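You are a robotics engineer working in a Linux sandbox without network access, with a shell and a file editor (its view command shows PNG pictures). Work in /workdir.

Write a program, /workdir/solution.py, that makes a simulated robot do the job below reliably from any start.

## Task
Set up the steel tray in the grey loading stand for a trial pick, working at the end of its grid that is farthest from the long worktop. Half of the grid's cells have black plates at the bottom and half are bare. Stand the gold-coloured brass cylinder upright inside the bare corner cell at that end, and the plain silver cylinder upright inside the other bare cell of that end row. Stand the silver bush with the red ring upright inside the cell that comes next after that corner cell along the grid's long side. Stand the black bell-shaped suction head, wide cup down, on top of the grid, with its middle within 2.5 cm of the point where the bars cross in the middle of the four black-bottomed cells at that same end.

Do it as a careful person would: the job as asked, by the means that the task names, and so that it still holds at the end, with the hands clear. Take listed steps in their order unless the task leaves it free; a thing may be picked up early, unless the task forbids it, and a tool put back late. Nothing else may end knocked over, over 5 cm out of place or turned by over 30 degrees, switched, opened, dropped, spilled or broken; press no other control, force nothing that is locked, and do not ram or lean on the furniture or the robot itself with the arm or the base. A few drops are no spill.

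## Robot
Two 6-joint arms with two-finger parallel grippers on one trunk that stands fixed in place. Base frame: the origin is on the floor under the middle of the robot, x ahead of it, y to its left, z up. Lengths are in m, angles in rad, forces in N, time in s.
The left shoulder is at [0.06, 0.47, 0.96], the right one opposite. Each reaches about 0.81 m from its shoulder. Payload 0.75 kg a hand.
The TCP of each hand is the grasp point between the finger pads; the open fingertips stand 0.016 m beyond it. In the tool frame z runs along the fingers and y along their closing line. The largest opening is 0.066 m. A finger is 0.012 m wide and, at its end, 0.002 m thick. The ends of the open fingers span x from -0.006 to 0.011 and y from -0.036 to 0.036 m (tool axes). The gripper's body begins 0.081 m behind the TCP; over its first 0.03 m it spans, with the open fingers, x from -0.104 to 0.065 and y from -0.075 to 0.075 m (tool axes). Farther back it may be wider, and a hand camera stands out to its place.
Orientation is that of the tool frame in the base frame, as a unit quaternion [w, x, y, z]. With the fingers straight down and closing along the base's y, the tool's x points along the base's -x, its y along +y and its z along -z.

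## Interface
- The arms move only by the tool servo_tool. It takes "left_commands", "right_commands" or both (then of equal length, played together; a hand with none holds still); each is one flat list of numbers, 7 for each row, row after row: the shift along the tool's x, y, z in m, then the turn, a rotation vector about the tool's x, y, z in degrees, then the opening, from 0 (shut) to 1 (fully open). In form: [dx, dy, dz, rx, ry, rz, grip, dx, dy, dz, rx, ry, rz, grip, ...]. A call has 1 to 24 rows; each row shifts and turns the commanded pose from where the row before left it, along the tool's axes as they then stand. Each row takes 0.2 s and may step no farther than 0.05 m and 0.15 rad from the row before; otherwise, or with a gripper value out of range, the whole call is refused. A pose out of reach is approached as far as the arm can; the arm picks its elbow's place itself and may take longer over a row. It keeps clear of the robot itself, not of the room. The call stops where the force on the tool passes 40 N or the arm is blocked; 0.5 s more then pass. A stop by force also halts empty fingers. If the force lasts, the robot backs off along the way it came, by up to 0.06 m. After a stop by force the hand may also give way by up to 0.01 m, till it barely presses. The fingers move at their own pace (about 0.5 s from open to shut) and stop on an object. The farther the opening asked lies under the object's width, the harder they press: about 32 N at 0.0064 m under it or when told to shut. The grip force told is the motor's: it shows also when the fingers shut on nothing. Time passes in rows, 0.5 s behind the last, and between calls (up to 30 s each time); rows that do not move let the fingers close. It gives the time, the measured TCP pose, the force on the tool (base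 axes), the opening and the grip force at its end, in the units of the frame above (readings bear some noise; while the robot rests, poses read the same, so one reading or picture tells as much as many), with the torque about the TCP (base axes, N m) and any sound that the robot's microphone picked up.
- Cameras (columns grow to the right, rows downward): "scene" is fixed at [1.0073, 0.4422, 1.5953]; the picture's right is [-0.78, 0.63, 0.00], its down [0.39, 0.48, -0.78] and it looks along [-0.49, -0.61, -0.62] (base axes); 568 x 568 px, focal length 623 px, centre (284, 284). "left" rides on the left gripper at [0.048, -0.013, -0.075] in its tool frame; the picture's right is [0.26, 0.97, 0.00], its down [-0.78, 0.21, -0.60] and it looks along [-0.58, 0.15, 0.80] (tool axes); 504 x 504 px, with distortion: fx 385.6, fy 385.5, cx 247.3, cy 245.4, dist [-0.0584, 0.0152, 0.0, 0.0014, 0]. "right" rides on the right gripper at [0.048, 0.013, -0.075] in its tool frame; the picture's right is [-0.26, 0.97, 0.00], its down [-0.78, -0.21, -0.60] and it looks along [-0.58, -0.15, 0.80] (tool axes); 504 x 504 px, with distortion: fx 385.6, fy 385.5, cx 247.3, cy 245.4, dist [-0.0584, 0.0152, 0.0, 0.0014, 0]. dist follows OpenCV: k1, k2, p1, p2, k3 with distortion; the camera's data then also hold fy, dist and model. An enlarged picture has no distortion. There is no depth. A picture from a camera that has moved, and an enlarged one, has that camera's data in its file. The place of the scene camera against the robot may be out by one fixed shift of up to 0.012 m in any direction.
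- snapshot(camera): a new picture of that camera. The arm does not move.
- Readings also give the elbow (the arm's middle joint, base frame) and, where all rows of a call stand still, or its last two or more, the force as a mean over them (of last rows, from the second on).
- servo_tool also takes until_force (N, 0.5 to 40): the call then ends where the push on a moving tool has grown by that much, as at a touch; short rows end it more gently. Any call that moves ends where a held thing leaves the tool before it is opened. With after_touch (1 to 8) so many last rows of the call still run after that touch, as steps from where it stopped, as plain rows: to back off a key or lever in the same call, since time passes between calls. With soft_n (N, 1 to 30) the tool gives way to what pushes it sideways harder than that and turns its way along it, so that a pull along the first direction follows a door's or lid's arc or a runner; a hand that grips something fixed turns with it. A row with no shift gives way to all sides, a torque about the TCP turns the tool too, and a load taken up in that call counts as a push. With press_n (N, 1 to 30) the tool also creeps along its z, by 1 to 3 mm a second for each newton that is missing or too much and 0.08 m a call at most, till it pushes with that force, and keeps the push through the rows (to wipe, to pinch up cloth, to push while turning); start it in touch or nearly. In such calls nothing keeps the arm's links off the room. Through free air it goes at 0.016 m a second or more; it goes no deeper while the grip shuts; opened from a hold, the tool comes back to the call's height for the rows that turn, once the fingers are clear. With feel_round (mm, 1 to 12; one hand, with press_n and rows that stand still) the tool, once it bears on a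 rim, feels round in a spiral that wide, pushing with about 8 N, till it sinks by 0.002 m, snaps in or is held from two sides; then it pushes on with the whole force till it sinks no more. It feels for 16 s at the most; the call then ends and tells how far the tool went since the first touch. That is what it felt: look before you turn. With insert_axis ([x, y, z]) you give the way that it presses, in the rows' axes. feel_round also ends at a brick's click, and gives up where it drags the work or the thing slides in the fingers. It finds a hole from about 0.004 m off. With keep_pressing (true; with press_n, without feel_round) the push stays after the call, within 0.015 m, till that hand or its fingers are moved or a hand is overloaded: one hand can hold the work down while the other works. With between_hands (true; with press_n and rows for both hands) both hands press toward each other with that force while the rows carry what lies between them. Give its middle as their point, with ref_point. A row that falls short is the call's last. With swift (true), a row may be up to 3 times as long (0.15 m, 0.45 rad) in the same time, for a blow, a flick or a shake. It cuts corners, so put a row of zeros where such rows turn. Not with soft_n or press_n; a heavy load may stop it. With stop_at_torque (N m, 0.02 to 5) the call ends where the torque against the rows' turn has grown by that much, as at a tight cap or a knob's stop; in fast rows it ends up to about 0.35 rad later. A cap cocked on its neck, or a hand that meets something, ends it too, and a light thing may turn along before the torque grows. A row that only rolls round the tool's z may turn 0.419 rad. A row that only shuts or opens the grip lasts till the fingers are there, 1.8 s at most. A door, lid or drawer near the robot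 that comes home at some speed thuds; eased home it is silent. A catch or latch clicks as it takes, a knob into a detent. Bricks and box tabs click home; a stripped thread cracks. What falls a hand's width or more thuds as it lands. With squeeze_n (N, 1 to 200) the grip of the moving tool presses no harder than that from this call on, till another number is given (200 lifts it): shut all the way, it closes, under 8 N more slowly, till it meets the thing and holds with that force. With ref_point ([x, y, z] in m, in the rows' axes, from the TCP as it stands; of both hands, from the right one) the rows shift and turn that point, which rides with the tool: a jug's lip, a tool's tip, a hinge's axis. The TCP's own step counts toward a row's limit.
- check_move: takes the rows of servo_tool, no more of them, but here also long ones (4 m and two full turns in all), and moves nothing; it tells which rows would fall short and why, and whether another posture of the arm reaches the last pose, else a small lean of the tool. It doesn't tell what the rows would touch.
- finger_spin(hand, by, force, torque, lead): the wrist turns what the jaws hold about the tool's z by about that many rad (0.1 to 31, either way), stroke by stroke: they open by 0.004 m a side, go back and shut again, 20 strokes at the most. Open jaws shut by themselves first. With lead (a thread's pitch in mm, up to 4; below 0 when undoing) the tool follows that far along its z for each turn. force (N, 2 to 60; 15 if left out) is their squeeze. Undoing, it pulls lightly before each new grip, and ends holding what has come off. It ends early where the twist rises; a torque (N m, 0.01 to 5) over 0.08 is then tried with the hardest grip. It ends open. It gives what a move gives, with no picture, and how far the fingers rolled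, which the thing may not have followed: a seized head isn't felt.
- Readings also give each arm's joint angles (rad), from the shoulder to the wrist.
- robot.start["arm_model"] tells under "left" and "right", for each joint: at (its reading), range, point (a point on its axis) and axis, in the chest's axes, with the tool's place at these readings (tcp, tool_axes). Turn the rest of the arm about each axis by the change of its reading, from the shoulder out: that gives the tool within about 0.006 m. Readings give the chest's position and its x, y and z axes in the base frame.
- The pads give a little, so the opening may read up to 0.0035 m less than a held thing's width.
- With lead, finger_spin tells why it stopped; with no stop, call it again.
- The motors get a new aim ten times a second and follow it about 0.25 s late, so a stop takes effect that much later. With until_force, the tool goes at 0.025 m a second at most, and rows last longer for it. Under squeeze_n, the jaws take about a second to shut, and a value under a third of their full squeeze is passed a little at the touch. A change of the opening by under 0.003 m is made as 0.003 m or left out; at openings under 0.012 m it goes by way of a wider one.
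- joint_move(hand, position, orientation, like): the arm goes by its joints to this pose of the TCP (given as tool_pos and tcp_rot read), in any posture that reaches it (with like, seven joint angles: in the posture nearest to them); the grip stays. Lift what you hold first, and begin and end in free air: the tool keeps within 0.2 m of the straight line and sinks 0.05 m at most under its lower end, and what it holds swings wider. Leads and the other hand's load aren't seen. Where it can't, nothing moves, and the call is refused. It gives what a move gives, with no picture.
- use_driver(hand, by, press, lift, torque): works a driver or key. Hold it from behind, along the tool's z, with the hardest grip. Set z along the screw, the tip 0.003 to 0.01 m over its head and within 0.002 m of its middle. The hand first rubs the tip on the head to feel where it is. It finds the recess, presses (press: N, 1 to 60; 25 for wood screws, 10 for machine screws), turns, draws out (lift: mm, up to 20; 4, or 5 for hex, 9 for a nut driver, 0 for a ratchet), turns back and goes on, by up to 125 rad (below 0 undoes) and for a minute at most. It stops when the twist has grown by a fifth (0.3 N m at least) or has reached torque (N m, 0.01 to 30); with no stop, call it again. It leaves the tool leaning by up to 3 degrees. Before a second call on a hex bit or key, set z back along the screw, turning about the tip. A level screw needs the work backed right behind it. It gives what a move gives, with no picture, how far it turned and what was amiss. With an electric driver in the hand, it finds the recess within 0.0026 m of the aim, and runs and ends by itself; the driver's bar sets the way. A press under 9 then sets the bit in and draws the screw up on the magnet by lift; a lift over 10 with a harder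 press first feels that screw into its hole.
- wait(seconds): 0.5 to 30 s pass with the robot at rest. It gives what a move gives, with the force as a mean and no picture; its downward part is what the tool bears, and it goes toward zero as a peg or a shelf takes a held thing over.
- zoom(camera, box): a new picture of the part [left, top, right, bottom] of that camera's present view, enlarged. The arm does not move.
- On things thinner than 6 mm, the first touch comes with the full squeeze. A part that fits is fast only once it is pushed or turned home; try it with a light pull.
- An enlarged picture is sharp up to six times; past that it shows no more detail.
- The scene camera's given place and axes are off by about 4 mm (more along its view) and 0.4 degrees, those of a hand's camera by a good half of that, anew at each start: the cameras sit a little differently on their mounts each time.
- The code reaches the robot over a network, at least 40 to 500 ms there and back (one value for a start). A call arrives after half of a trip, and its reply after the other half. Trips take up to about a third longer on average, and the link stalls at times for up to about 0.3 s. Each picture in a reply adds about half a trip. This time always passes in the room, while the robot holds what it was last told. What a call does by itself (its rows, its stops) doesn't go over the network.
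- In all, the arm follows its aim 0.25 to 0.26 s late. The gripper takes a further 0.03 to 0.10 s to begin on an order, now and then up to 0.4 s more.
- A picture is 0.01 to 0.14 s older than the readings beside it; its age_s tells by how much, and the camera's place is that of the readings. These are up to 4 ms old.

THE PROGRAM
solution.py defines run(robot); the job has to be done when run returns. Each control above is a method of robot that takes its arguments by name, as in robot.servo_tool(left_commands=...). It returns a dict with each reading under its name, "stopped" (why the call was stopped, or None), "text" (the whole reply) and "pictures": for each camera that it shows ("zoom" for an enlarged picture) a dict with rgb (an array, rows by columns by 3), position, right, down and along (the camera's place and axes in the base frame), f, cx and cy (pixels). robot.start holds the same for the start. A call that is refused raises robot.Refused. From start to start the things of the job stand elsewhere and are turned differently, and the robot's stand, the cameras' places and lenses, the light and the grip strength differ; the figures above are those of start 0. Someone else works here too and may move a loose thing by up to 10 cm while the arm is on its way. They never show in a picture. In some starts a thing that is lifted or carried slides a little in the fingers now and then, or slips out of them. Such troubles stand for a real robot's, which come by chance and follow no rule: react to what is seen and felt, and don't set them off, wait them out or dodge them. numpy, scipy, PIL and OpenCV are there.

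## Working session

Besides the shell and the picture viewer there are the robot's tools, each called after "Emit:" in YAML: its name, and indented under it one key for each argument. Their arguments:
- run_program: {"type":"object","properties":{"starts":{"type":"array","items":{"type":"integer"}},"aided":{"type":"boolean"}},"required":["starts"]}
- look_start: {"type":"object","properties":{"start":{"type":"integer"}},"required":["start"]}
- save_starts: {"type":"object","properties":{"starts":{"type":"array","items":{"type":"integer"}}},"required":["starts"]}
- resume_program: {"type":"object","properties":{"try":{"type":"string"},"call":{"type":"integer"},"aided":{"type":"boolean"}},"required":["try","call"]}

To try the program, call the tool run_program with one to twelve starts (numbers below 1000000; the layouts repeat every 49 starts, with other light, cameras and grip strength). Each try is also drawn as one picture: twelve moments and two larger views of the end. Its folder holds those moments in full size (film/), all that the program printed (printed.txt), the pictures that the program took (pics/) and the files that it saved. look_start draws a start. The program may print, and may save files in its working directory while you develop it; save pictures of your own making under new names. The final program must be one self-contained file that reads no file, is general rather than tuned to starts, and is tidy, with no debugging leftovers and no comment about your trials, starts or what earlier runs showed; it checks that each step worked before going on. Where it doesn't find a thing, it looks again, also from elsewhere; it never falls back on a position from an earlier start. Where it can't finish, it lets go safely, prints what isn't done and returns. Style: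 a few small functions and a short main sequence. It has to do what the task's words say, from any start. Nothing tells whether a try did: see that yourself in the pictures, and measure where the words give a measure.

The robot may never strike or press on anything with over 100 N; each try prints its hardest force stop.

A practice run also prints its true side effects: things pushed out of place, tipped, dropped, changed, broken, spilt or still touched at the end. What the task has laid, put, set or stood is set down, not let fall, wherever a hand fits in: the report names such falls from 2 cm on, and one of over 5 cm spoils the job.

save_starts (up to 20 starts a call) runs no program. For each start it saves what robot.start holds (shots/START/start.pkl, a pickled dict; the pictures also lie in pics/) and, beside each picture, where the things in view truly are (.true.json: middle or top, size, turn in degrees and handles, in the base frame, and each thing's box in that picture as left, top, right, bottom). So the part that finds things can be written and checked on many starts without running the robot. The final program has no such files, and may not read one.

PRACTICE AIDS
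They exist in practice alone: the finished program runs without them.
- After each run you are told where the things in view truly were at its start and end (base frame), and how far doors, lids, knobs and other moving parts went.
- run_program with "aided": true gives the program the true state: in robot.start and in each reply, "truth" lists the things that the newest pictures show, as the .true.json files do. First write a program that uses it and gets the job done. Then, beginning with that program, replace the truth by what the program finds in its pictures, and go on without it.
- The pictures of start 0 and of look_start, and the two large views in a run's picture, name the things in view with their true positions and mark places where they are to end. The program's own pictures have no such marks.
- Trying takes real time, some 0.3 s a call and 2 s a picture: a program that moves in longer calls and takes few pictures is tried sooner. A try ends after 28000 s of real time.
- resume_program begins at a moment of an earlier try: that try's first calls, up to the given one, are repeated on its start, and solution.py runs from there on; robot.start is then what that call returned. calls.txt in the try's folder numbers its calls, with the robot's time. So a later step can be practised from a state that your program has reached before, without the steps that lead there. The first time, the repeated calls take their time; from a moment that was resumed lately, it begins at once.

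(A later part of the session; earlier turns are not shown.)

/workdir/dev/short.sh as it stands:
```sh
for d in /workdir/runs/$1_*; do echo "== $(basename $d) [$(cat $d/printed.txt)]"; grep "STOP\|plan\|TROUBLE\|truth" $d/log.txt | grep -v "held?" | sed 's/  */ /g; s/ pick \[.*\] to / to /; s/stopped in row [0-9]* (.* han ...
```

Emit:
run_program:
  starts: [5,8,15,18,27,35,44,47]
  aided: true

```text
start 5: the program ran to its end; ended at 553 s after 294 calls; force stops 0; side effects: none; picture: runs/069_start5/film.png
truly, at the start (base frame, m): red-ringed short bush middle [0.498, -0.204, 0.889], turned 114.0 degrees; second outer open grid cell top [0.599, -0.048, 0.795], turned 90.0 degrees; aluminium blank middle [0.672, -0.218, 0.89], turned -152.0 degrees; first inner open grid cell top [0.532, 0.017, 0.795], turned 90.0 degrees; brass blank middle [0.412, -0.212, 0.89], turned 7.0 degrees; first outer open grid cell top [0.532, -0.048, 0.795], turned 90.0 degrees; suction head middle [0.558, 0.336, 0.89], turned -120.0 degrees; steel cell grid middle [0.698, 0.048, 0.817], turned 90.0 degrees; vent button middle [0.558, 0.336, 0.922], slid to -0.0 (shut 0.0, open 0.003); black nest plate middle [0.599, 0.113, 0.8], turned 90.0 degrees
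truly, at the end (base frame, m): red-ringed short bush middle [0.6, -0.045, 0.824], turned 115.0 degrees; second outer open grid cell top [0.599, -0.048, 0.795], turned 90.0 degrees; aluminium blank middle [0.533, 0.013, 0.825], turned -113.0 degrees; brass blank middle [0.532, -0.046, 0.825], turned 5.0 degrees; suction head middle [0.567, 0.11, 0.87], turned -140.0 degrees; steel cell grid middle [0.696, 0.047, 0.817], turned 90.0 degrees
truly, parts that move: vent button slides from 0 (shut) to 3 (open) mm: -0 at the start, -0 to -0 on the way, -0 at the end; sliding carrier plate slides from 0 (shut) to 240 (open) mm: 0 at the start, 0 to 0 on the way, 0 at the end

start 8: the program ran to its end; ended at 1442 s after 549 calls; force stops 2, the hardest at 42 N; side effects: none; picture: runs/069_start8/film.png
truly, at the start (base frame, m): red-ringed short bush middle [0.506, -0.277, 0.889], turned -166.0 degrees; second outer open grid cell top [0.649, -0.098, 0.795], turned 90.0 degrees; aluminium blank middle [0.592, -0.279, 0.89], turned 145.0 degrees; brass blank middle [0.366, -0.221, 0.89], turned -16.0 degrees; suction head middle [0.551, 0.279, 0.89], turned 166.0 degrees; steel cell grid middle [0.748, -0.002, 0.817], turned 90.0 degrees; vent button middle [0.551, 0.279, 0.922], slid to -0.0 (shut 0.0, open 0.003)
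truly, at the end (base frame, m): red-ringed short bush middle [0.65, -0.095, 0.824], turned 110.0 degrees; second outer open grid cell top [0.648, -0.097, 0.795], turned 90.0 degrees; aluminium blank middle [0.584, -0.03, 0.825], turned -83.0 degrees; first inner open grid cell top [0.582, -0.031, 0.795], turned 90.0 degrees; brass blank middle [0.581, -0.096, 0.825], turned -20.0 degrees; first outer open grid cell top [0.582, -0.096, 0.795], turned 90.0 degrees; suction head middle [0.618, 0.064, 0.87], turned 156.0 degrees; steel cell grid middle [0.748, 0.001, 0.817], turned 90.0 degrees
truly, parts that move: vent button slides from 0 (shut) to 3 (open) mm: -0 at the start, -0 to -0 on the way, -0 at the end; sliding carrier plate slides from 0 (shut) to 240 (open) mm: 0 at the start, 0 to 0 on the way, 0 at the end

start 15: the program ran to its end; ended at 1874 s after 752 calls; force stops 8, the hardest at 51 N; side effects: bush tipped; picture: runs/069_start15/film.png
truly, at the start (base frame, m): red-ringed short bush middle [0.412, -0.344, 0.889], turned 24.0 degrees; second outer open grid cell top [0.599, -0.148, 0.795], turned 90.0 degrees; aluminium blank middle [0.673, -0.342, 0.89], turned -39.0 degrees; first inner open grid cell top [0.532, -0.083, 0.795], turned 90.0 degrees; brass blank middle [0.351, -0.311, 0.89], turned -3.0 degrees; first outer open grid cell top [0.532, -0.148, 0.795], turned 90.0 degrees; suction head middle [0.526, 0.215, 0.89], turned -24.0 degrees; steel cell grid middle [0.698, -0.052, 0.817], turned 90.0 degrees; vent button middle [0.526, 0.215, 0.922], slid to -0.0 (shut 0.0, open 0.003); black nest plate middle [0.599, 0.013, 0.8], turned 90.0 degrees
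truly, at the end (base frame, m): red-ringed short bush middle [0.466, -0.317, 0.878], turned 22.0 degrees; second outer open grid cell top [0.605, -0.148, 0.795], turned 90.0 degrees; aluminium blank middle [0.539, -0.085, 0.825], turned 10.0 degrees; brass blank middle [0.536, -0.147, 0.825], turned -2.0 degrees; first outer open grid cell top [0.538, -0.148, 0.795], turned 90.0 degrees; suction head middle [0.575, 0.014, 0.87], turned -33.0 degrees; steel cell grid middle [0.706, -0.048, 0.817], turned 90.0 degrees
truly, parts that move: vent button slides from 0 (shut) to 3 (open) mm: -0 at the start, -0 to -0 on the way, -0 at the end; sliding carrier plate slides from 0 (shut) to 240 (open) mm: 0 at the start, 0 to 5.9 on the way, 5.8 at the end; gauge carriage slides from 0 (shut) to 85 (open) mm: 0 at the start, 0 to 0 on the way, 0 at the end; gauge plunger slides from 0 (shut) to 25 (open) mm: -0 at the start, -0 to -0 on the way, -0 at the end
Not done: the red-ringed bush is not in its place

start 18: the program ran to its end; ended at 681 s after 326 calls; force stops 0; side effects: none; picture: runs/069_start18/film.png
truly, at the start (base frame, m): red-ringed short bush middle [0.497, -0.249, 0.889], turned -172.0 degrees; second outer open grid cell top [0.599, -0.048, 0.795], turned 90.0 degrees; aluminium blank middle [0.557, -0.206, 0.89], turned -135.0 degrees; first inner open grid cell top [0.532, 0.017, 0.795], turned 90.0 degrees; brass blank middle [0.39, -0.225, 0.89], turned 46.0 degrees; first outer open grid cell top [0.532, -0.048, 0.795], turned 90.0 degrees; suction head middle [0.531, 0.305, 0.89], turned 88.0 degrees; steel cell grid middle [0.698, 0.049, 0.817], turned 90.0 degrees; vent button middle [0.531, 0.305, 0.922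], slid to -0.0 (shut 0.0, open 0.003); black nest plate middle [0.599, 0.114, 0.8], turned 90.0 degrees
truly, at the end (base frame, m): red-ringed short bush middle [0.603, -0.048, 0.824], turned -147.0 degrees; second outer open grid cell top [0.599, -0.048, 0.795], turned 90.0 degrees; aluminium blank middle [0.536, 0.016, 0.825], turned -17.0 degrees; first inner open grid cell top [0.532, 0.017, 0.795], turned 90.0 degrees; brass blank middle [0.532, -0.048, 0.825], turned 46.0 degrees; first outer open grid cell top [0.532, -0.048, 0.795], turned 90.0 degrees; suction head middle [0.568, 0.113, 0.87], turned 78.0 degrees; steel cell grid middle [0.698, 0.049, 0.817], turned 90.0 degrees
truly, parts that move: vent button slides from 0 (shut) to 3 (open) mm: -0 at the start, -0 to -0 on the way, -0 at the end; sliding carrier plate slides from 0 (shut) to 240 (open) mm: 0 at the start, 0 to 0 on the way, 0 at the end

start 27: the program ran to its end; ended at 1041 s after 465 calls; force stops 0; side effects: none; picture: runs/069_start27/film.png
truly, at the start (base frame, m): red-ringed short bush middle [0.479, -0.251, 0.889], turned -160.0 degrees; second outer open grid cell top [0.599, -0.098, 0.795], turned 90.0 degrees; aluminium blank middle [0.539, -0.265, 0.89], turned 158.0 degrees; brass blank middle [0.378, -0.251, 0.89], turned 99.0 degrees; first outer open grid cell top [0.532, -0.098, 0.795], turned 90.0 degrees; suction head middle [0.47, 0.288, 0.89], turned -179.0 degrees; steel cell grid middle [0.698, -0.002, 0.817], turned 90.0 degrees; vent button middle [0.47, 0.288, 0.922], slid to -0.0 (shut 0.0, open 0.003); black nest plate middle [0.599, 0.063, 0.8], turned 90.0 degrees
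truly, at the end (base frame, m): red-ringed short bush middle [0.602, -0.095, 0.824], turned 165.0 degrees; second outer open grid cell top [0.599, -0.098, 0.795], turned 90.0 degrees; aluminium blank middle [0.535, -0.031, 0.825], turned 50.0 degrees; brass blank middle [0.532, -0.095, 0.825], turned 103.0 degrees; first outer open grid cell top [0.532, -0.098, 0.795], turned 90.0 degrees; suction head middle [0.569, 0.06, 0.87], turned 162.0 degrees; steel cell grid middle [0.698, -0.001, 0.817], turned 90.0 degrees
truly, parts that move: vent button slides from 0 (shut) to 3 (open) mm: -0 at the start, -0 to -0 on the way, -0 at the end; sliding carrier plate slides from 0 (shut) to 240 (open) mm: 0 at the start, 0 to 0.1 on the way, 0.1 at the end

start 35: the program ran to its end; ended at 642 s after 336 calls; force stops 0; side effects: none; picture: runs/069_start35/film.png
truly, at the start (base frame, m): red-ringed short bush middle [0.343, -0.174, 0.889], turned 48.0 degrees; second outer open grid cell top [0.599, -0.048, 0.795], turned 90.0 degrees; aluminium blank middle [0.662, -0.231, 0.89], turned 67.0 degrees; first inner open grid cell top [0.532, 0.017, 0.795], turned 90.0 degrees; brass blank middle [0.29, -0.112, 0.89], turned 144.0 degrees; first outer open grid cell top [0.532, -0.048, 0.795], turned 90.0 degrees; suction head middle [0.4, 0.303, 0.89], turned 94.0 degrees; steel cell grid middle [0.698, 0.048, 0.817], turned 90.0 degrees; vent button middle [0.4, 0.303, 0.922], slid to -0.0 (shut 0.0, open 0.003); black nest plate middle [0.599, 0.113, 0.8], turned 90.0 degrees
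truly, at the end (base frame, m): red-ringed short bush middle [0.601, -0.045, 0.824], turned 32.0 degrees; second outer open grid cell top [0.599, -0.048, 0.795], turned 90.0 degrees; aluminium blank middle [0.534, 0.018, 0.825], turned -22.0 degrees; first inner open grid cell top [0.532, 0.017, 0.795], turned 90.0 degrees; brass blank middle [0.533, -0.045, 0.825], turned 123.0 degrees; first outer open grid cell top [0.532, -0.048, 0.795], turned 90.0 degrees; suction head middle [0.566, 0.113, 0.87], turned 91.0 degrees; steel cell grid middle [0.698, 0.048, 0.817], turned 90.0 degrees
truly, parts that move: vent button slides from 0 (shut) to 3 (open) mm: -0 at the start, -0 to -0 on the way, -0 at the end; sliding carrier plate slides from 0 (shut) to 240 (open) mm: 0 at the start, 0 to 0 on the way, 0 at the end

start 44: the program ran to its end; ended at 1252 s after 521 calls; force stops 2, the hardest at 40 N; side effects: none; picture: runs/069_start44/film.png
truly, at the start (base frame, m): red-ringed short bush middle [0.504, -0.296, 0.889], turned -82.0 degrees; second outer open grid cell top [0.599, -0.098, 0.795], turned 90.0 degrees; aluminium blank middle [0.675, -0.291, 0.89], turned -33.0 degrees; brass blank middle [0.393, -0.284, 0.89], turned -134.0 degrees; first outer open grid cell top [0.532, -0.098, 0.795], turned 90.0 degrees; suction head middle [0.563, 0.244, 0.89], turned -5.0 degrees; steel cell grid middle [0.698, -0.002, 0.817], turned 90.0 degrees; vent button middle [0.563, 0.244, 0.922], slid to -0.0 (shut 0.0, open 0.003); black nest plate middle [0.599, 0.063, 0.8], turned 90.0 degrees
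truly, at the end (base frame, m): red-ringed short bush middle [0.602, -0.092, 0.824], turned -126.0 degrees; second outer open grid cell top [0.599, -0.098, 0.795], turned 90.0 degrees; aluminium blank middle [0.542, -0.027, 0.825], turned 90.0 degrees; brass blank middle [0.535, -0.097, 0.825], turned -125.0 degrees; suction head middle [0.568, 0.065, 0.87], turned -27.0 degrees; steel cell grid middle [0.699, 0.002, 0.817], turned 90.0 degrees
truly, parts that move: vent button slides from 0 (shut) to 3 (open) mm: -0 at the start, -0 to -0 on the way, -0 at the end; sliding carrier plate slides from 0 (shut) to 240 (open) mm: 0 at the start, 0 to 0 on the way, 0 at the end

start 47: the program ran to its end; ended at 819 s after 440 calls; force stops 0; side effects: none; picture: runs/069_start47/film.png
truly, at the start (base frame, m): red-ringed short bush middle [0.515, -0.263, 0.889], turned 83.0 degrees; second outer open grid cell top [0.599, -0.098, 0.795], turned 90.0 degrees; aluminium blank middle [0.649, -0.259, 0.89], turned 105.0 degrees; first inner open grid cell top [0.532, -0.033, 0.795], turned 90.0 degrees; brass blank middle [0.391, -0.246, 0.89], turned 52.0 degrees; first outer open grid cell top [0.532, -0.098, 0.795], turned 90.0 degrees; suction head middle [0.517, 0.268, 0.89], turned 84.0 degrees; steel cell grid middle [0.698, -0.002, 0.817], turned 90.0 degrees; vent button middle [0.517, 0.268, 0.922], slid to -0.0 (shut 0.0, open 0.003); black nest plate middle [0.599, 0.063, 0.8], turned 90.0 degrees
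truly, at the end (base frame, m): red-ringed short bush middle [0.601, -0.096, 0.824], turned 41.0 degrees; second outer open grid cell top [0.599, -0.098, 0.795], turned 90.0 degrees; aluminium blank middle [0.531, -0.034, 0.825], turned 149.0 degrees; first inner open grid cell top [0.532, -0.033, 0.795], turned 90.0 degrees; brass blank middle [0.539, -0.095, 0.825], turned 49.0 degrees; first outer open grid cell top [0.532, -0.098, 0.795], turned 90.0 degrees; suction head middle [0.567, 0.062, 0.87], turned 66.0 degrees; steel cell grid middle [0.698, -0.001, 0.817], turned 90.0 degrees
truly, parts that move: vent button slides from 0 (shut) to 3 (open) mm: -0 at the start, -0 to -0 on the way, -0 at the end; sliding carrier plate slides from 0 (shut) to 240 (open) mm: 0 at the start, 0 to 0 on the way, 0 at the end
```

```bash
cd /workdir; sh dev/short.sh 069
```

```text
== 069_start15 [Not done: the red-ringed bush is not in its place]
#81 truth aluminium [0.697, -0.292, 0.878] 90
#107 plan 5.262 0.008 118 to [ 0.543 -0.303 0.878] [ 0.34 -0.94 
#151 plan 3.815 0.05 48 to [ 0.528 -0.094 0.795]
#213 truth red-ringe [0.628, -0.238, 0.847] 90
#237 plan 6.595 0.008 126 to [ 0.543 -0.303 0.877] [ 0.34 -0.94 
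#257 TROUBLE  the force on the tool passed its limit at 40 N (th
#279 plan 6.523 0.008 126 to [ 0.493 -0.303 0.877] [ 0.34 -0.94 
#298 TROUBLE  the force on the tool passed its limit at 42 N (th
#320 plan 5.598 TIP 0.008 118 to [ 0.493 -0.303 0.877] [ 0.34 -0
#341 truth red-ringe [0.597, -0.218, 0.852] 94
#346 TROUBLE it is not seen in the fingers
#368 plan 6.318 0.008 126 to [ 0.493 -0.303 0.877] [ 0.34 -0.94 
#386 TROUBLE  the force on the tool passed its limit at 44 N (th
#408 plan 6.517 0.008 122 to [ 0.493 -0.303 0.877] [ 0.34 -0.94 
#430 TROUBLE  the arm was blocked (hand on something outside); t
#460 plan 6.494 0.008 102 to [ 0.493 -0.303 0.877] [ 0.34 -0.94 
#477 TROUBLE  the force on the tool passed its limit at 41 N (th
#508 plan 6.322 0.008 126 to [ 0.493 -0.303 0.877] [ 0.34 -0.94 
#526 truth red-ringe [0.591, -0.238, 0.847] 91
#540 TROUBLE it is not seen in the fingers
#562 plan 6.571 0.008 126 to [ 0.493 -0.303 0.877] [ 0.34 -0.94 
#581 TROUBLE  the force on the tool passed its limit at 51 N (th
#603 plan 6.548 0.008 130 to [ 0.443 -0.303 0.877] [ 0.34 -0.94 
#637 TROUBLE  the force on the tool passed its limit at 40 N (th
== 069_start18 []
#89 truth aluminium [0.51, -0.191, 0.878] 90
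#112 plan 6.837 0.055 -44 to [ 0.402 -0.215 0.86 ]
#217 truth red-ringe [0.572, -0.129, 0.86] 7
== 069_start27 []
#32 TROUBLE  the held thing left the tool; the commanded pose is
#113 truth aluminium [0.529, -0.184, 0.846] 90
#139 plan 6.324 TIP 0.05 -48 to [ 0.308 -0.189 0.86 ]
#198 TROUBLE  the held thing left the tool; the commanded pose i
#271 truth red-ringe [0.586, -0.157, 0.851] 81
#295 plan 4.842 0.008 106 to [ 0.514 -0.306 0.877] [-0.34 0.94 0
#314 TROUBLE  the held thing left the tool; the commanded pose i
#338 plan 4.744 0.008 126 to [ 0.514 -0.306 0.877] [-0.34 0.94 0
#382 plan 2.945 0.0515 44 to [ 0.593 -0.105 0.795]
== 069_start35 []
#82 truth aluminium [0.531, -0.214, 0.878] 90
#105 plan 5.674 0.05 -48 to [ 0.463 -0.218 0.86 ]
#150 truth aluminium [0.387, -0.23, 0.89] 0
#151 TROUBLE it is not where it was expected
#232 truth red-ringe [0.591, -0.127, 0.86] 8
== 069_start44 []
#17 truth brass bla [0.45, -0.279, 0.89] 0
#19 TROUBLE it is not where it was expected
#94 truth aluminium [0.527, -0.178, 0.849] 85
#120 plan 5.048 TIP 0.05 86 to [ 0.421 -0.288 0.877] [-0.5 0.87 
#136 TROUBLE  the force on the tool passed its limit at 40 N (th
#169 plan 7.17 0.054 126 to [ 0.391 -0.236 0.877] [ 0.5 -0.87 0.
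#215 plan 3.87 0.055 48 to [ 0.529 -0.024 0.795]
#278 truth red-ringe [0.598, -0.162, 0.851] 82
#302 plan 5.361 0.008 118 to [ 0.441 -0.236 0.877] [ 0.5 -0.87 0
#321 TROUBLE  the force on the tool passed its limit at 40 N (th
#352 plan 5.922 0.008 106 to [ 0.441 -0.236 0.877] [ 0.5 -0.87 0
#369 TROUBLE  the held thing left the tool; the commanded pose i
#396 plan 7.874 TIP 0.008 114 to [ 0.441 -0.236 0.877] [ 0.5 -0.
#441 plan 3.034 0.0515 46 to [ 0.596 -0.09 0.795]
== 069_start47 []
#17 truth brass bla [0.333, -0.266, 0.89] 0
#18 TROUBLE it is not where it was expected
#94 truth aluminium [0.648, -0.178, 0.849] 85
#119 plan 8.233 0.054 126 to [ 0.384 -0.251 0.878] [ 0.5 -0.87 0
#135 truth aluminium [0.647, -0.175, 0.852] 78
#136 TROUBLE it slides in the fingers
#155 plan 6.801 TIP 0.054 102 to [ 0.384 -0.251 0.878] [ 0.5 -0.
#217 plan 3.201 0.05 48 to [ 0.523 -0.04 0.795]
#284 truth red-ringe [0.597, -0.162, 0.85] 81
#309 plan 8.572 0.0565 68 to [ 0.549 -0.277 0.86 ]
== 069_start5 []
#86 TROUBLE  the held thing left the tool; the commanded pose is
#104 truth aluminium [0.558, -0.211, 0.89] 0
#106 TROUBLE it is not where it was expected
#185 truth red-ringe [0.574, -0.13, 0.86] 7
== 069_start8 []
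#86 truth aluminium [0.613, -0.163, 0.853] 75
#110 plan 8.807 0.055 70 to [ 0.603 -0.27 0.86 ]
#132 TROUBLE  the force on the tool passed its limit at 42 N (th
#162 plan 7.285 0.008 110 to [ 0.418 -0.296 0.878] [-0.5 0.87 0.
#215 plan 3.459 0.05 50 to [ 0.576 -0.032 0.795]
#263 plan 2.652 0.0515 46 to [ 0.642 -0.098 0.795]
#281 truth red-ringe [0.629, -0.175, 0.849] 85
#305 plan 5.756 0.0565 52 to [ 0.642 -0.098 0.795]
#330 truth red-ringe [0.635, -0.181, 0.855] 72
#332 TROUBLE it is not seen in the fingers
#339 truth red-ringe [0.652, -0.179, 0.847] 90
#362 TROUBLE the fingers cannot get at it
#377 plan 7.986 TIP 0.0515 90 to [ 0.418 -0.296 0.877] [-0.5 0.8
#392 TROUBLE  the force on the tool passed its limit at 40 N (th
#422 plan 7.815 TIP 0.008 114 to [ 0.488 -0.244 0.877] [ 0.5 -0.
#468 plan 3.688 0.0515 48 to [ 0.642 -0.098 0.795]
```

```bash
cd /workdir && show(){ awk -v a=$2 -v b=$3 '{c=substr($2,2)+0} c>=a && c<=b' runs/$1/log.txt | grep -v "recognise\|change \| first \|fingers \[\|SHORT" | sed 's/  */ /g; s/^ *[0-9.]* //; s/stopped in row//' | cut -c1-130; }; show 069_start15 237 257; echo; show 069_start44 122 136; echo; show 069_start8 112 132
```

```text
#237 grid [-4.1 0.4 0.7] [ 0.5 -0.2 0.2] 0.7365 368
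#237 resting [-2.1 -0.3 2.1]
#237 plan 6.595 0.008 126 pick [ 0.56 -0.36 -0.75] [-0.8 -0.02 -0.6 ] to [ 0.543 -0.303 0.877] [ 0.34 -0.94 0. ] [ 0.2 -0.55 -0.81
#240 sight red-ringed bush [ -2.5 -7. -10.3] [ 0.5 2.5 -0.8] 0.7469
#242 sight red-ringed bush [ 3.4 2.5 -0. ] [0.1 0.5 0.9] 0.6081
#249 miss [-0.4 -2.6 -3.4]
#249 truth red-ringe [0.628, -0.24, 0.846] 90
#251 sight red-ringed bush [ 0.2 -1.7 0.6] [0.1 0.3 0.8] 0.6062
#251 held [-0.4 -0. 1.5] 0.0338
#254 grid height [-0.5 -1.1 1.5] 0.002279
#255 inhand [-0.2 -1.1 0.1] [0.1 0.5 1.5] 0.5773
#255 lean [11.9 56.1 -0.2]
#255 truth red-ringe [0.623, -0.237, 0.846] 90
#256 truth red-ringe [0.611, -0.237, 0.847] 90
#256 STOP  7 (right hand): the force on the tool passed its limit at 40 N (the readings are from after the stop); the commanded po
#257 TROUBLE  7 (right hand): the force on the tool passed its limit at 40 N (the readings are from after the stop); the commanded
#257 truth red-ringe [0.614, -0.236, 0.853] 89

#123 sight silver cylinder [-3. -9.4 5.3] [-9.3 -0.1 -6.4] 0.7582
#125 sight silver cylinder [-1.4 3.5 0.9] [0.3 0. 0.1] 0.7781
#128 miss [-0.3 -1. 0.7]
#130 sight silver cylinder [-0.6 -0. 0.5] [ 0.3 0.1 -2.1] 0.7766
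#130 held [ 1.1 -0.1 -1. ] 0.0342
#134 grid height [0.4 0.5 0.1] 0.0004103
#135 inhand [1.3 0. 0.4] [ 0. 0. -0.1] 0.7938
#135 grid [-3.7 -1.4 2.9] [-1.8 -3. -1.1] 0.6003 225
#135 lean [57.1 0.7 -0. ]
#135 truth red-ringe [0.494, -0.296, 0.889] 0
#135 truth aluminium [0.551, -0.153, 0.928] 41
#135 truth steel cel [0.699, 0.002, 0.817] 0
#135 STOP  14 (right hand): the force on the tool passed its limit at 40 N (the readings are from after the stop); the commanded p
#136 TROUBLE  14 (right hand): the force on the tool passed its limit at 40 N (the readings are from after the stop); the commande

#113 sight silver cylinder [ 5.1 4.9 -9.8] [ 3.2 -0. 0.4] 0.7452
#115 sight silver cylinder [ 3.4 1. -6.2] [ 0.1 0.1 -0.4] 0.7408
#117 sight silver cylinder [-0.2 -0.1 -0.3] [-0.4 -0.1 0.3] 0.6889
#124 miss [-1.4 -0.3 -5.2]
#126 sight silver cylinder [-3.2 -4.5 5.1] [-1. 0.1 -0.3] 0.6599
#126 held [ 5.2 1.4 -2.8] 0.034
#130 grid height [1.2 0.8 2.2] 0.0007255
#131 inhand [-0.8 -1.2 -0.2] [ 1.1 -0.3 1. ] 0.6775
#131 grid [-2.2 -1.2 9.1] [-0.4 2. -0.3] 0.5146 511
#131 lean [55.8 -0.6 0. ]
#131 truth aluminium [0.599, -0.154, 0.857] 69
#131 STOP  13 (right hand): the force on the tool passed its limit at 42 N (the readings are from after the stop); the commanded p
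#132 TROUBLE  13 (right hand): the force on the tool passed its limit at 42 N (the readings are from after the stop); the commande
```

```bash
cd /workdir; wc -l dev/prog.py; cat dev/prog.py | sed -n 1,420p
```

```text
1175 dev/prog.py
"""Sets up the steel tray for a trial pick: three parts into cells of its grid, the suction head on top of it.

Things are found by fitting the edges of their known shapes to the pictures. The scene camera tells roughly where they
are; the hand's camera then measures them, and the grid, against the fingers. A part that cannot go straight to its
place, because it has fallen over or stands too far out, is first stood up on the rim of the stand.
"""
import itertools
from collections import Counter, defaultdict, namedtuple
from functools import partial

import cv2
import numpy as np
from scipy.spatial.transform import Rotation

UP = np.array([0.0, 0.0, 1.0])

# Heights in the loading stand: its rim, the guide bars, the grid's top, the deck round the grid, the cells' floor.
RIM_Z, BAR_Z, GRID_Z, DECK_Z, FLOOR_Z = 0.860, 0.845, 0.840, 0.830, 0.795
PLATE_Z = 0.803

# The grid's frame lies in the middle of its top, with x along its long side and y toward the black half. The robot
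# works from the stand's free end, so x points to the long worktop and the end to be set up is the one at -x.
PITCH, CELL = np.array([0.0665, 0.0655]), 0.058
FRAME = (0.0, -0.002), (0.224, 0.145)

# In that frame: the inner edges of the rim and the guide bars, and places by which a route passes the open corners.
RIM_X, RIM_Y, BAR_Y = -0.33, 0.22, 0.20
GATES = ((-0.38, 0.04), (-0.38, 0.27), (-0.2, 0.265), (-0.125, 0.262), (-0.133, 0.15), (-0.07, 0.2))

# The gripper, in the tool's frame: the middle of the pads and a point near their tips, a finger's outline, the body as
# boxes (with a margin), and the side from which it comes to a part so that its camera sees that part.
FULL_OPENING = 0.066
PAD, TIP = np.array([0.0045, 0.0, 0.005]), np.array([0.0045, 0.0, 0.011])
FINGER = np.array([[0.016, 0.013, -0.015], [0.009, 0.001, 0.016], [0.0002, 0.0, 0.016], [-0.0122, 0.0, -0.045]])
BODY = (((-0.042, -0.085, -0.11), (0.042, 0.085, -0.071)), ((0.055, -0.03, -0.11), (0.073, 0.03, -0.073)),
        ((-0.115, -0.035, -0.16), (-0.055, 0.035, -0.09)), ((-0.05, -0.05, -0.24), (0.05, 0.05, -0.15)))
BACK = np.array([0.4, 0.0, -1.35])

# The arm. With its wrist farther than STRETCH from the shoulder, the joints' friction reads as a force that stops it.
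# It keeps within SHORT_STRETCH while it carries, and for picking and placing too once it has been stopped by force.
ARM_LENGTH, STRETCH, SHORT_STRETCH, WRIST_TO_TCP, EASY_TILT = 0.606, 0.56, 0.53, 0.2, np.radians(22)

# profile and rings are (radius, height) pairs: the part's wall, and the circles that show on it. grip is where the
# pads take it. colour tells whether it is gold, red-ringed, light and black; match is the least at which a search
# takes a thing for this part. goal is in cells of the grid.
Part = namedtuple("Part", "name side profile rings grip colour match goal goal_z")
MIDDLE, ANY = UP * 0.03, np.nan
CYLINDER = ((0.0175, 0.0), (0.0175, 0.0595))
LIP_RADIUS, END_RADIUS = 0.0186, 0.0173
BUSH = ((0.0173, 0.0), (0.0173, 0.034), (0.0127, 0.038), (0.0127, 0.0565))
BUSH_RINGS = ((0.005, 0.0), *BUSH[:2], (0.0127, 0.043), (0.0127, 0.048), (0.0127, 0.0565), (0.005, 0.057))
BELL = ((0.028, 0.0), (0.028, 0.003), (0.0262, 0.009), (0.0222, 0.015), (0.018, 0.022), (0.015, 0.030),
        (0.0135, 0.038), (0.0135, 0.0475), (0.0283, 0.0476), (0.0283, 0.058))
BELL_RINGS = ((0.0245, -0.001), (0.028, 0.002), (0.0283, 0.0477), (0.0283, 0.058), (0.0062, 0.0635))
PARTS = (
    Part("brass cylinder", "right", CYLINDER, CYLINDER, 0.050, (1, ANY, ANY, ANY), 0.45, (-2.5, -1.5), FLOOR_Z),
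    Part("silver cylinder", "right", CYLINDER, CYLINDER, 0.050, (0, 0, 1, ANY), 0.46, (-2.5, -0.5), FLOOR_Z),
    Part("red-ringed bush", "right", BUSH, BUSH_RINGS, 0.0515, (ANY, 1, ANY, ANY), 0.28, (-1.5, -1.5), FLOOR_Z),
    Part("suction head", "left", BELL, BELL_RINGS, 0.049, (ANY, ANY, ANY, 1), 0.36, (-2.0, 1.0), GRID_Z),
)
BRASS = PARTS[0]

# A fit counts from MATCH on. A cost from IMPOSSIBLE on rules a posture out. TRIES is how often a part is gone for.
MATCH, IMPOSSIBLE, TRIES = 0.35, 100, 12


class Trouble(Exception):
    """A step did not work out."""


# ---------------------------------------------------------------- geometry

def turn(rotation_vector):
    return Rotation.from_rotvec(rotation_vector).as_matrix()


def spin_between(R, S):
    return Rotation.from_matrix(R.T @ S).as_rotvec()


def unit(v):
    return v / (np.linalg.norm(v, axis=-1, keepdims=True) + 1e-12)


def level(v):
    return v * [1, 1, 0]


def lattice(*ranges):
    return np.array(np.meshgrid(*ranges, indexing="ij")).reshape(len(ranges), -1).T


def align(a, b):
    """The smallest turn that takes direction a to b."""
    return turn(unit(np.cross(a, b) + [1e-9, 0, 0]) * np.arccos(np.clip(a @ b, -1, 1)))


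def tool_axes(heading, tilt):
    """The tool's axes with the fingers down, then tilted toward that heading with the hand's camera underneath."""
    return Rotation.from_euler("ZY", np.stack(np.broadcast_arrays(heading, np.pi - tilt), -1)).as_matrix()


class Pose(namedtuple("Pose", "p R")):
    """A place and its axes; `a @ b` chains two of them, and calling one carries points out of its frame."""

    def __call__(self, points):
        return points @ self.R.T + self.p

    def __matmul__(self, other):
        return Pose(self(other.p), self.R @ other.R)

    def inverse(self):
        return Pose(-self.p @ self.R, self.R.T)

    @property
    def axis(self):
        return self.R[:, 2]


def upright(p):
    return Pose(np.array(p, float), np.eye(3))


def posed(middle, axis):
    """The pose of a part, whose origin is its foot, from its middle and its axis."""
    return Pose(middle - MIDDLE[2] * axis, align(UP, axis))


def flipped(pose):
    return posed(pose(MIDDLE), -pose.axis)


def camera_pose(picture):
    axes = np.array([picture[k] for k in ("right", "down", "along")]).T
    return Pose(np.array(picture["position"], float), Rotation.from_matrix(axes).as_matrix())


# ---------------------------------------------------------------- pictures

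class View:
    """A picture with its edges, taken by a camera at a known pose."""

    def __init__(self, picture, camera):
        self.picture, self.camera = picture, camera
        self.rgb = cv2.GaussianBlur(picture["rgb"].astype(np.float32), (0, 0), 0.8)
        self.size = np.array(self.rgb.shape[1::-1])
        tone = 16 * np.sqrt(self.rgb + 8)
        gx, gy = (cv2.Sobel(tone, cv2.CV_32F, *order) / 8 for order in ((1, 0), (0, 1)))
        xx, yy, xy = (gx * gx).mean(2), (gy * gy).mean(2), (gx * gy).mean(2)
        self.strength = np.sqrt(np.hypot(xx - yy, 2 * xy))
        self.angle = 0.5 * np.arctan2(2 * xy, xx - yy)
        v, u = np.indices(self.angle.shape, np.float32)
        beside = [cv2.remap(self.strength, u + k * np.cos(self.angle), v + k * np.sin(self.angle), cv2.INTER_LINEAR)
                  for k in (-1, 1)]
        crest = (self.strength >= np.maximum(*beside)) * np.clip((self.strength - 0.8) / 3, 0, 1)
        self.crests = {0: np.stack([crest * np.cos(self.angle - k * np.pi / 12) ** 16 for k in range(12)])}

    def project(self, points):
        c = self.picture
        local = self.camera.inverse()(points)
        depth = np.maximum(local[..., 2], 0.01)
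        x, y = local[..., 0] / depth, local[..., 1] / depth
        if c.get("dist") is not None:
            k1, k2, p1, p2 = c["dist"][:4]
            r2 = x * x + y * y
            gain = 1 + r2 * (k1 + k2 * r2)
            x, y = x * gain + 2 * p1 * x * y + p2 * (r2 + 2 * x * x), y * gain + 2 * p2 * x * y + p1 * (r2 + 2 * y * y)
        return np.stack([c["f"] * x + c["cx"] - 0.5, c.get("fy", c["f"]) * y + c["cy"] - 0.5], -1)

    def inside(self, uv):
        return ((uv > 1) & (uv < self.size - 2)).all(-1)

    def pixel(self, uv):
        ij = np.clip(np.rint(uv), 0, self.size - 1).astype(np.intp)
        return ij[..., 1], ij[..., 0]

    def trace(self, points, tangents):
        """Where edge points fall in the picture, and the edges' normals there."""
        uv = self.project(points)
        return uv, unit(self.project(points + 1e-4 * tangents) - uv)[..., ::-1] * [-1, 1]

    def support(self, uv, normal, slack):
        """How clearly (0 to 1) the picture has an edge with that normal within `slack` pixels of each point."""
        if slack not in self.crests:
            spread = self.crests[0]
            for r in {int(np.ceil(share * slack)) for share in (0.4, 0.7, 1.0)}:
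                disc = cv2.getStructuringElement(cv2.MORPH_ELLIPSE, (2 * r + 1, 2 * r + 1))
                grown = np.stack([cv2.dilate(layer, disc) for layer in self.crests[0]])
                spread = np.maximum(spread, grown * (1 - 0.5 * (r / (slack + 1)) ** 2))
            self.crests[slack] = spread
        layer = np.rint(np.arctan2(normal[..., 1], normal[..., 0]) * 12 / np.pi).astype(np.intp) % 12
        return self.crests[slack][(layer, *self.pixel(uv))] * self.inside(uv)

    def nearest_edges(self, uv, normal, reach):
        """For each point, how far along its normal the likeliest edge lies, and how much that edge counts."""
        steps = np.arange(-reach, reach + 0.1, 0.5)
        probe = (uv[:, None] + steps[:, None] * normal[:, None]).astype(np.float32)
        power = cv2.remap(self.strength, probe[..., 0], probe[..., 1], cv2.INTER_CUBIC).clip(0)
        peak = (power > 1) & (power >= np.roll(power, 1, 1)) & (power > np.roll(power, -1, 1))
        peak[:, [0, -1]] = False
        aligned = np.cos(self.angle[self.pixel(probe)] - np.arctan2(normal[:, 1:], normal[:, :1])) ** 16
        merit = peak * self.inside(probe) * aligned * power / (power + 3) * np.exp(-0.5 * (steps / reach) ** 2)
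        return steps[merit.argmax(1)], merit.max(1)


# ---------------------------------------------------------------- shapes

def radius_at(part, height):
    radii, heights = np.transpose(part.profile)
    return np.interp(height, heights, radii, 0, 0)


def part_solid(part, spacing):
    points = lattice(*[np.arange(-0.03, 0.031, spacing)] * 2, np.arange(0, 0.06, spacing))
    return points[np.hypot(points[:, 0], points[:, 1]) < radius_at(part, points[:, 2])]


def loose(width):
    """The opening that frees a part held at that width. Fingers on the bush's neck must clear its body as well."""
    return max(width, 2 * BUSH[0][0]) + 0.009


def finger_solid(*widths):
    depth, across, outer, side, width = lattice(np.geomspace(0.012, 0.1, 9) - 0.012, (-1, 1), (0, 1), (-1, 1), widths).T
    return np.c_[PAD[0] + across * (0.005 + 0.22 * depth), side * (width / 2 + outer * (0.003 + 0.3 * depth)),
                 0.017 - depth]


def gripper_solid(width):
    boxes = [lattice(*[np.linspace(a, b, int((b - a) / 0.03) + 2) for a, b in zip(*box)]) for box in BODY]
    return np.vstack([finger_solid(width), *boxes])


def part_edges(part, eye, spacing=0.002):
    """The edges of a part that can be seen from `eye`, as points and tangents, all in the part's frame."""
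    bearing, edges = np.arctan2(eye[1], eye[0]), []
    for r, z in part.rings:
        a = bearing + np.linspace(0, 2 * np.pi, int(2 * np.pi * r / spacing), endpoint=False)
        edges.append(np.c_[r * np.cos(a), r * np.sin(a), z + 0 * a, -np.sin(a), np.cos(a), 0 * a])
    for (r0, z0), (r1, z1) in zip(part.profile, part.profile[1:]):
        slope = (r1 - r0) / (z1 - z0)
        grazing = (r0 + slope * (eye[2] - z0)) / np.hypot(*eye[:2])
        z = np.arange(z0 + spacing / 2, z1, spacing)
        for a in bearing + np.arccos(grazing) * np.array([-1, 1]) if abs(grazing) < 1 else ():
            spoke = np.array([np.cos(a), np.sin(a)])
            edges.append(np.c_[np.outer(r0 + slope * (z - z0), spoke), z, np.tile([*slope * spoke, 1], (len(z), 1))])
    points, tangents = np.hsplit(np.vstack(edges), 2)
    rays = points[:, None] + unit(eye - points)[:, None] * np.arange(0.002, 0.08, 0.002)[:, None]
    hidden = np.hypot(rays[..., 0], rays[..., 1]) < radius_at(part, rays[..., 2]) - 0.0004
    return points[~hidden.any(1)], tangents[~hidden.any(1)]


def finger_corners(width):
    return [(FINGER + [0, width / 2, 0]) * [1, side, 1] for side in (-1, 1)]


def finger_edges(width):
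    edges = [np.c_[np.linspace(a, b, 20)[1:-1], np.tile(unit(b - a), (18, 1))]
             for corners in finger_corners(width) for a, b in zip(corners, corners[1:])]
    return np.hsplit(np.vstack(edges), 2)


def grid_edges(view, grid, covers=()):
    """The edges of the grid's top, evenly spread over the picture, but not in glare or behind the `covers`."""
    boxes = [(PITCH * cell, np.full(2, CELL / 2)) for cell in lattice(np.arange(-2.5, 3), np.arange(-1.5, 2))]
    edges = []
    for (middle, half), side, axis in itertools.product([*boxes, FRAME], (-1, 1), (0, 1)):
        along = np.arange(-half[axis], half[axis], 0.001)
        edge = np.tile([*middle, 0, 1 - axis, axis, 0], (len(along), 1))
        edge[:, axis] += along
        edge[:, 1 - axis] += side * half[1 - axis]
        edges.append(edge)
    points, tangents = np.hsplit(np.vstack(edges), 2)
    covered = cv2.erode((view.rgb.min(2) > 245).astype(np.uint8), np.ones((9, 9)))
    for polygon in covers:
        cv2.fillConvexPoly(covered, cv2.convexHull(view.project(polygon).clip(-4000, 4000).astype(np.int32)), 1)
    uv = view.project(grid(points))
    length = np.linalg.norm(view.project(grid(points + 0.001 * tangents)) - uv, axis=1)
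    run = np.cumsum(length * view.inside(uv) * (covered[view.pixel(uv)] == 0))
    kept = np.diff(run // 7, prepend=0) > 0
    return points[kept], tangents[kept]


class Terrain:
    """How high the stand, and the given parts on it, rise at each place."""
    STEP, SIZE = 0.002, 600

    def __init__(self, grid, poses):
        self.grid = grid
        xy = (np.moveaxis(np.indices((self.SIZE, self.SIZE)), 0, -1) - self.SIZE // 2) * self.STEP
        rim = (xy[..., 0] < RIM_X) | (np.abs(xy[..., 1]) > RIM_Y)
        cell = ((np.abs(xy % PITCH - PITCH / 2) < CELL / 2) & (np.abs(xy) < [3, 2] * PITCH)).all(-1)
        frame = (np.abs(xy - FRAME[0]) < FRAME[1]).all(-1)
        self.map = np.select([rim, np.abs(xy[..., 1]) > BAR_Y, cell, frame], [RIM_Z, BAR_Z, FLOOR_Z, GRID_Z], DECK_Z)
        for part, pose in poses.items():
            points = pose(part_solid(part, 0.0015))
            np.maximum.at(self.map, self.index(points), points[:, 2])
        self.halo = cv2.dilate(self.map * (self.map > RIM_Z + 0.01), np.ones((15, 15))) + 0.018

    def index(self, points):
        ij = np.rint(self.grid.inverse()(points) / self.STEP).astype(np.intp) + self.SIZE // 2
        return ij[..., 0].clip(0, self.SIZE - 1), ij[..., 1].clip(0, self.SIZE - 1)

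    def height(self, points, margin=0.0):
        """The greatest height within the margin round each point."""
        around = unit(lattice((-1, 0, 1), (-1, 0, 1), [0])) * margin if margin else [0]
        return np.max([self.map[self.index(points + d)] for d in around], 0)

    def gap(self, solid, margin=0.0):
        return (solid[..., 2] - self.height(solid, margin)).min(-1)

    def crowding(self, solid):
        """How deep the solid comes into a margin round the parts that rise above the rim."""
        return np.maximum(self.halo[self.index(solid)] - solid[..., 2], 0).max(-1)


# ---------------------------------------------------------------- fitting shapes to a picture

def nudged(pose, change, pivot):
    R = turn(change[3:])
    return Pose(pivot + R @ (pose.p - pivot) + change[:3], R @ pose.R)


def polish(view, edges, guess, doubt, pivot, change):
    """Robust least squares: improves a change (shift, turn) of the guess, and tells how well the edges then match."""
    points, tangents = edges
    for reach in (8, 5, 3, 2, 2):
        pose = nudged(guess, change, pivot)
        uv, normal = view.trace(pose(points), tangents @ pose.R.T)
        offset, merit = view.nearest_edges(uv, normal, reach)
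        slopes = np.array([((view.project(nudged(guess, change + d, pivot)(points)) - uv) * normal).sum(1)
                           for d in 1e-4 * np.eye(6)]) / 1e-4
        step = np.zeros(6)
        for _ in range(5):
            weighted = slopes * merit / (4 + 4 * ((offset - step @ slopes) / (0.3 * reach + 0.2)) ** 2)
            step = np.linalg.solve(weighted @ slopes.T + np.diag(doubt ** -2), weighted @ offset - change / doubt ** 2)
        change = change + step
    pose = nudged(guess, change, pivot)
    return change, view.support(*view.trace(pose(points), tangents @ pose.R.T), 1).mean()


def fit(view, edges, guess, doubt, pivot, tries=6000):
    """The pose near `guess` at which the edges match the picture best, and that match (0 to 1).

    doubt tells how far the guess may be off: along the three axes, and about them through `pivot`.
    """
    points, tangents = edges
    if len(points) < 20:
        return guess, 0.0
    rng, doubt = np.random.default_rng(tries), np.array(doubt) + 1e-7
    few = rng.permutation(len(points))[:100]
    arms = guess(points[few]) - pivot
    normal = view.trace(arms + pivot, tangents[few] @ guess.R.T)[1]

    def merit(changes, slack):
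        moved = arms @ turn(changes[:, 3:]).transpose(0, 2, 1) + pivot + changes[:, None, :3]
        return view.support(view.project(moved), normal, slack).mean(1) - 0.003 * ((changes / doubt) ** 2).sum(1)

    changes = rng.normal(size=(tries, 6)) * doubt
    for slack, keep in ((10, 200), (6, 100), (4, 50), (3, 6)):
        merits = np.concatenate([merit(batch, slack) for batch in np.array_split(changes, len(changes) // 2000 + 1)])
        best = changes[np.argsort(-merits)[:keep]]
        changes = np.repeat(best, tries // 2 // keep, 0)
        changes = np.vstack([best, changes + rng.normal(size=changes.shape) * doubt * 0.025 * slack])
    change, match = max((polish(view, edges, guess, doubt, pivot, c) for c in best), key=lambda result: result[1])
    return nudged(guess, change, pivot), match


def fit_part(view, part, pose, doubt):
    """The part's pose near the given one, which may be off by `doubt` (m), and how well its edges match there."""
    doubt = np.r_[np.broadcast_to(doubt, 3), [8 * np.max(doubt)] * 3]
    for share, tries in ((1.0, 6000), (0.5, 600), (0.3, 300)):
        points, tangents = part_edges(part, pose.inverse()(view.camera.p))
        shown = view.inside(view.project(pose(points))) & (pose(points)[:, 2] > GRID_Z - 0.02)
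        pose, match = fit(view, (points[shown], tangents[shown]), pose, share * doubt, pose(UP * 0.04), tries)
    return pose, match


def colour_match(view, part, pose, shifts=np.zeros((1, 3))):
    """How well (0 to 1) the colours agree with the part's, if it were at that pose plus each of the shifts."""
    eye = pose.inverse()(view.camera.p)
    a = np.arctan2(eye[1], eye[0]) + np.linspace(-0.9, 0.9, 5)

    def colours(*rings):
        points = np.vstack([np.c_[r * np.cos(a), r * np.sin(a), z + 0 * a] for r, z in rings])
        return np.moveaxis(view.rgb[view.pixel(view.project(pose(points) + shifts[:, None]))], -1, 0)

    wall = colours(*[(radius_at(part, z), z) for z in (0.026, 0.040, 0.047, 0.054)])
    r, g, b = wall[..., 5:]
    gold = ((np.minimum(r, g) - b) / (g + b + 20)).mean(1)
    r, g, b = colours((0.0127, 0.0455))
    red = ((r - g - 1.5 * np.maximum(g - b, 0)) / (r + g + 20)).mean(1)
    light = np.maximum(np.median(colours((0.011, 0.058)).max(0), 1), 1.6 * np.median(wall.max(0), 1))
    darkest = np.percentile(wall.max(0), 25, axis=1)
    seen = np.clip([(gold - 0.08) / 0.12, (red - 0.06) / 0.12, (light - 100) / 50, (95 - darkest) / 30], 0, 1)
    return np.nanprod(1 - np.abs(seen.T - part.colour), axis=1)


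Sighting = namedtuple("Sighting", "sure pose")


def recognise(view, part, guess, doubt):
    """Like fit_part, but the colours count as well."""
    pose, match = fit_part(view, part, guess, doubt)
    LOG('recognise', part.name, pose(MIDDLE), pose.axis.round(2), match, colour_match(view, part, pose)[0])
    return Sighting(match * colour_match(view, part, pose)[0], pose)


def surest(sightings):
    return max(sightings, key=lambda sighting: sighting.sure, default=Sighting(0.0, None))


def spot(view, part, middles, axes=UP[None]):
    """The few poses, out of these middles and axes, at which the picture looks most as if the part were there."""
    slack = int(np.ceil(0.0013 * view.picture["f"] / np.linalg.norm(middles.mean(0) - view.camera.p) - 0.3))
    merit = np.zeros((len(middles), len(axes)))
    tiles = np.unique((middles - middles.min(0)) // 0.12, axis=0, return_inverse=True)[1].ravel()
    for tile, k in itertools.product(range(tiles.max() + 1), range(len(axes))):
        pose = posed(middles[tiles == tile].mean(0), axes[k])
        shifts = middles[tiles == tile] - pose(MIDDLE)
```

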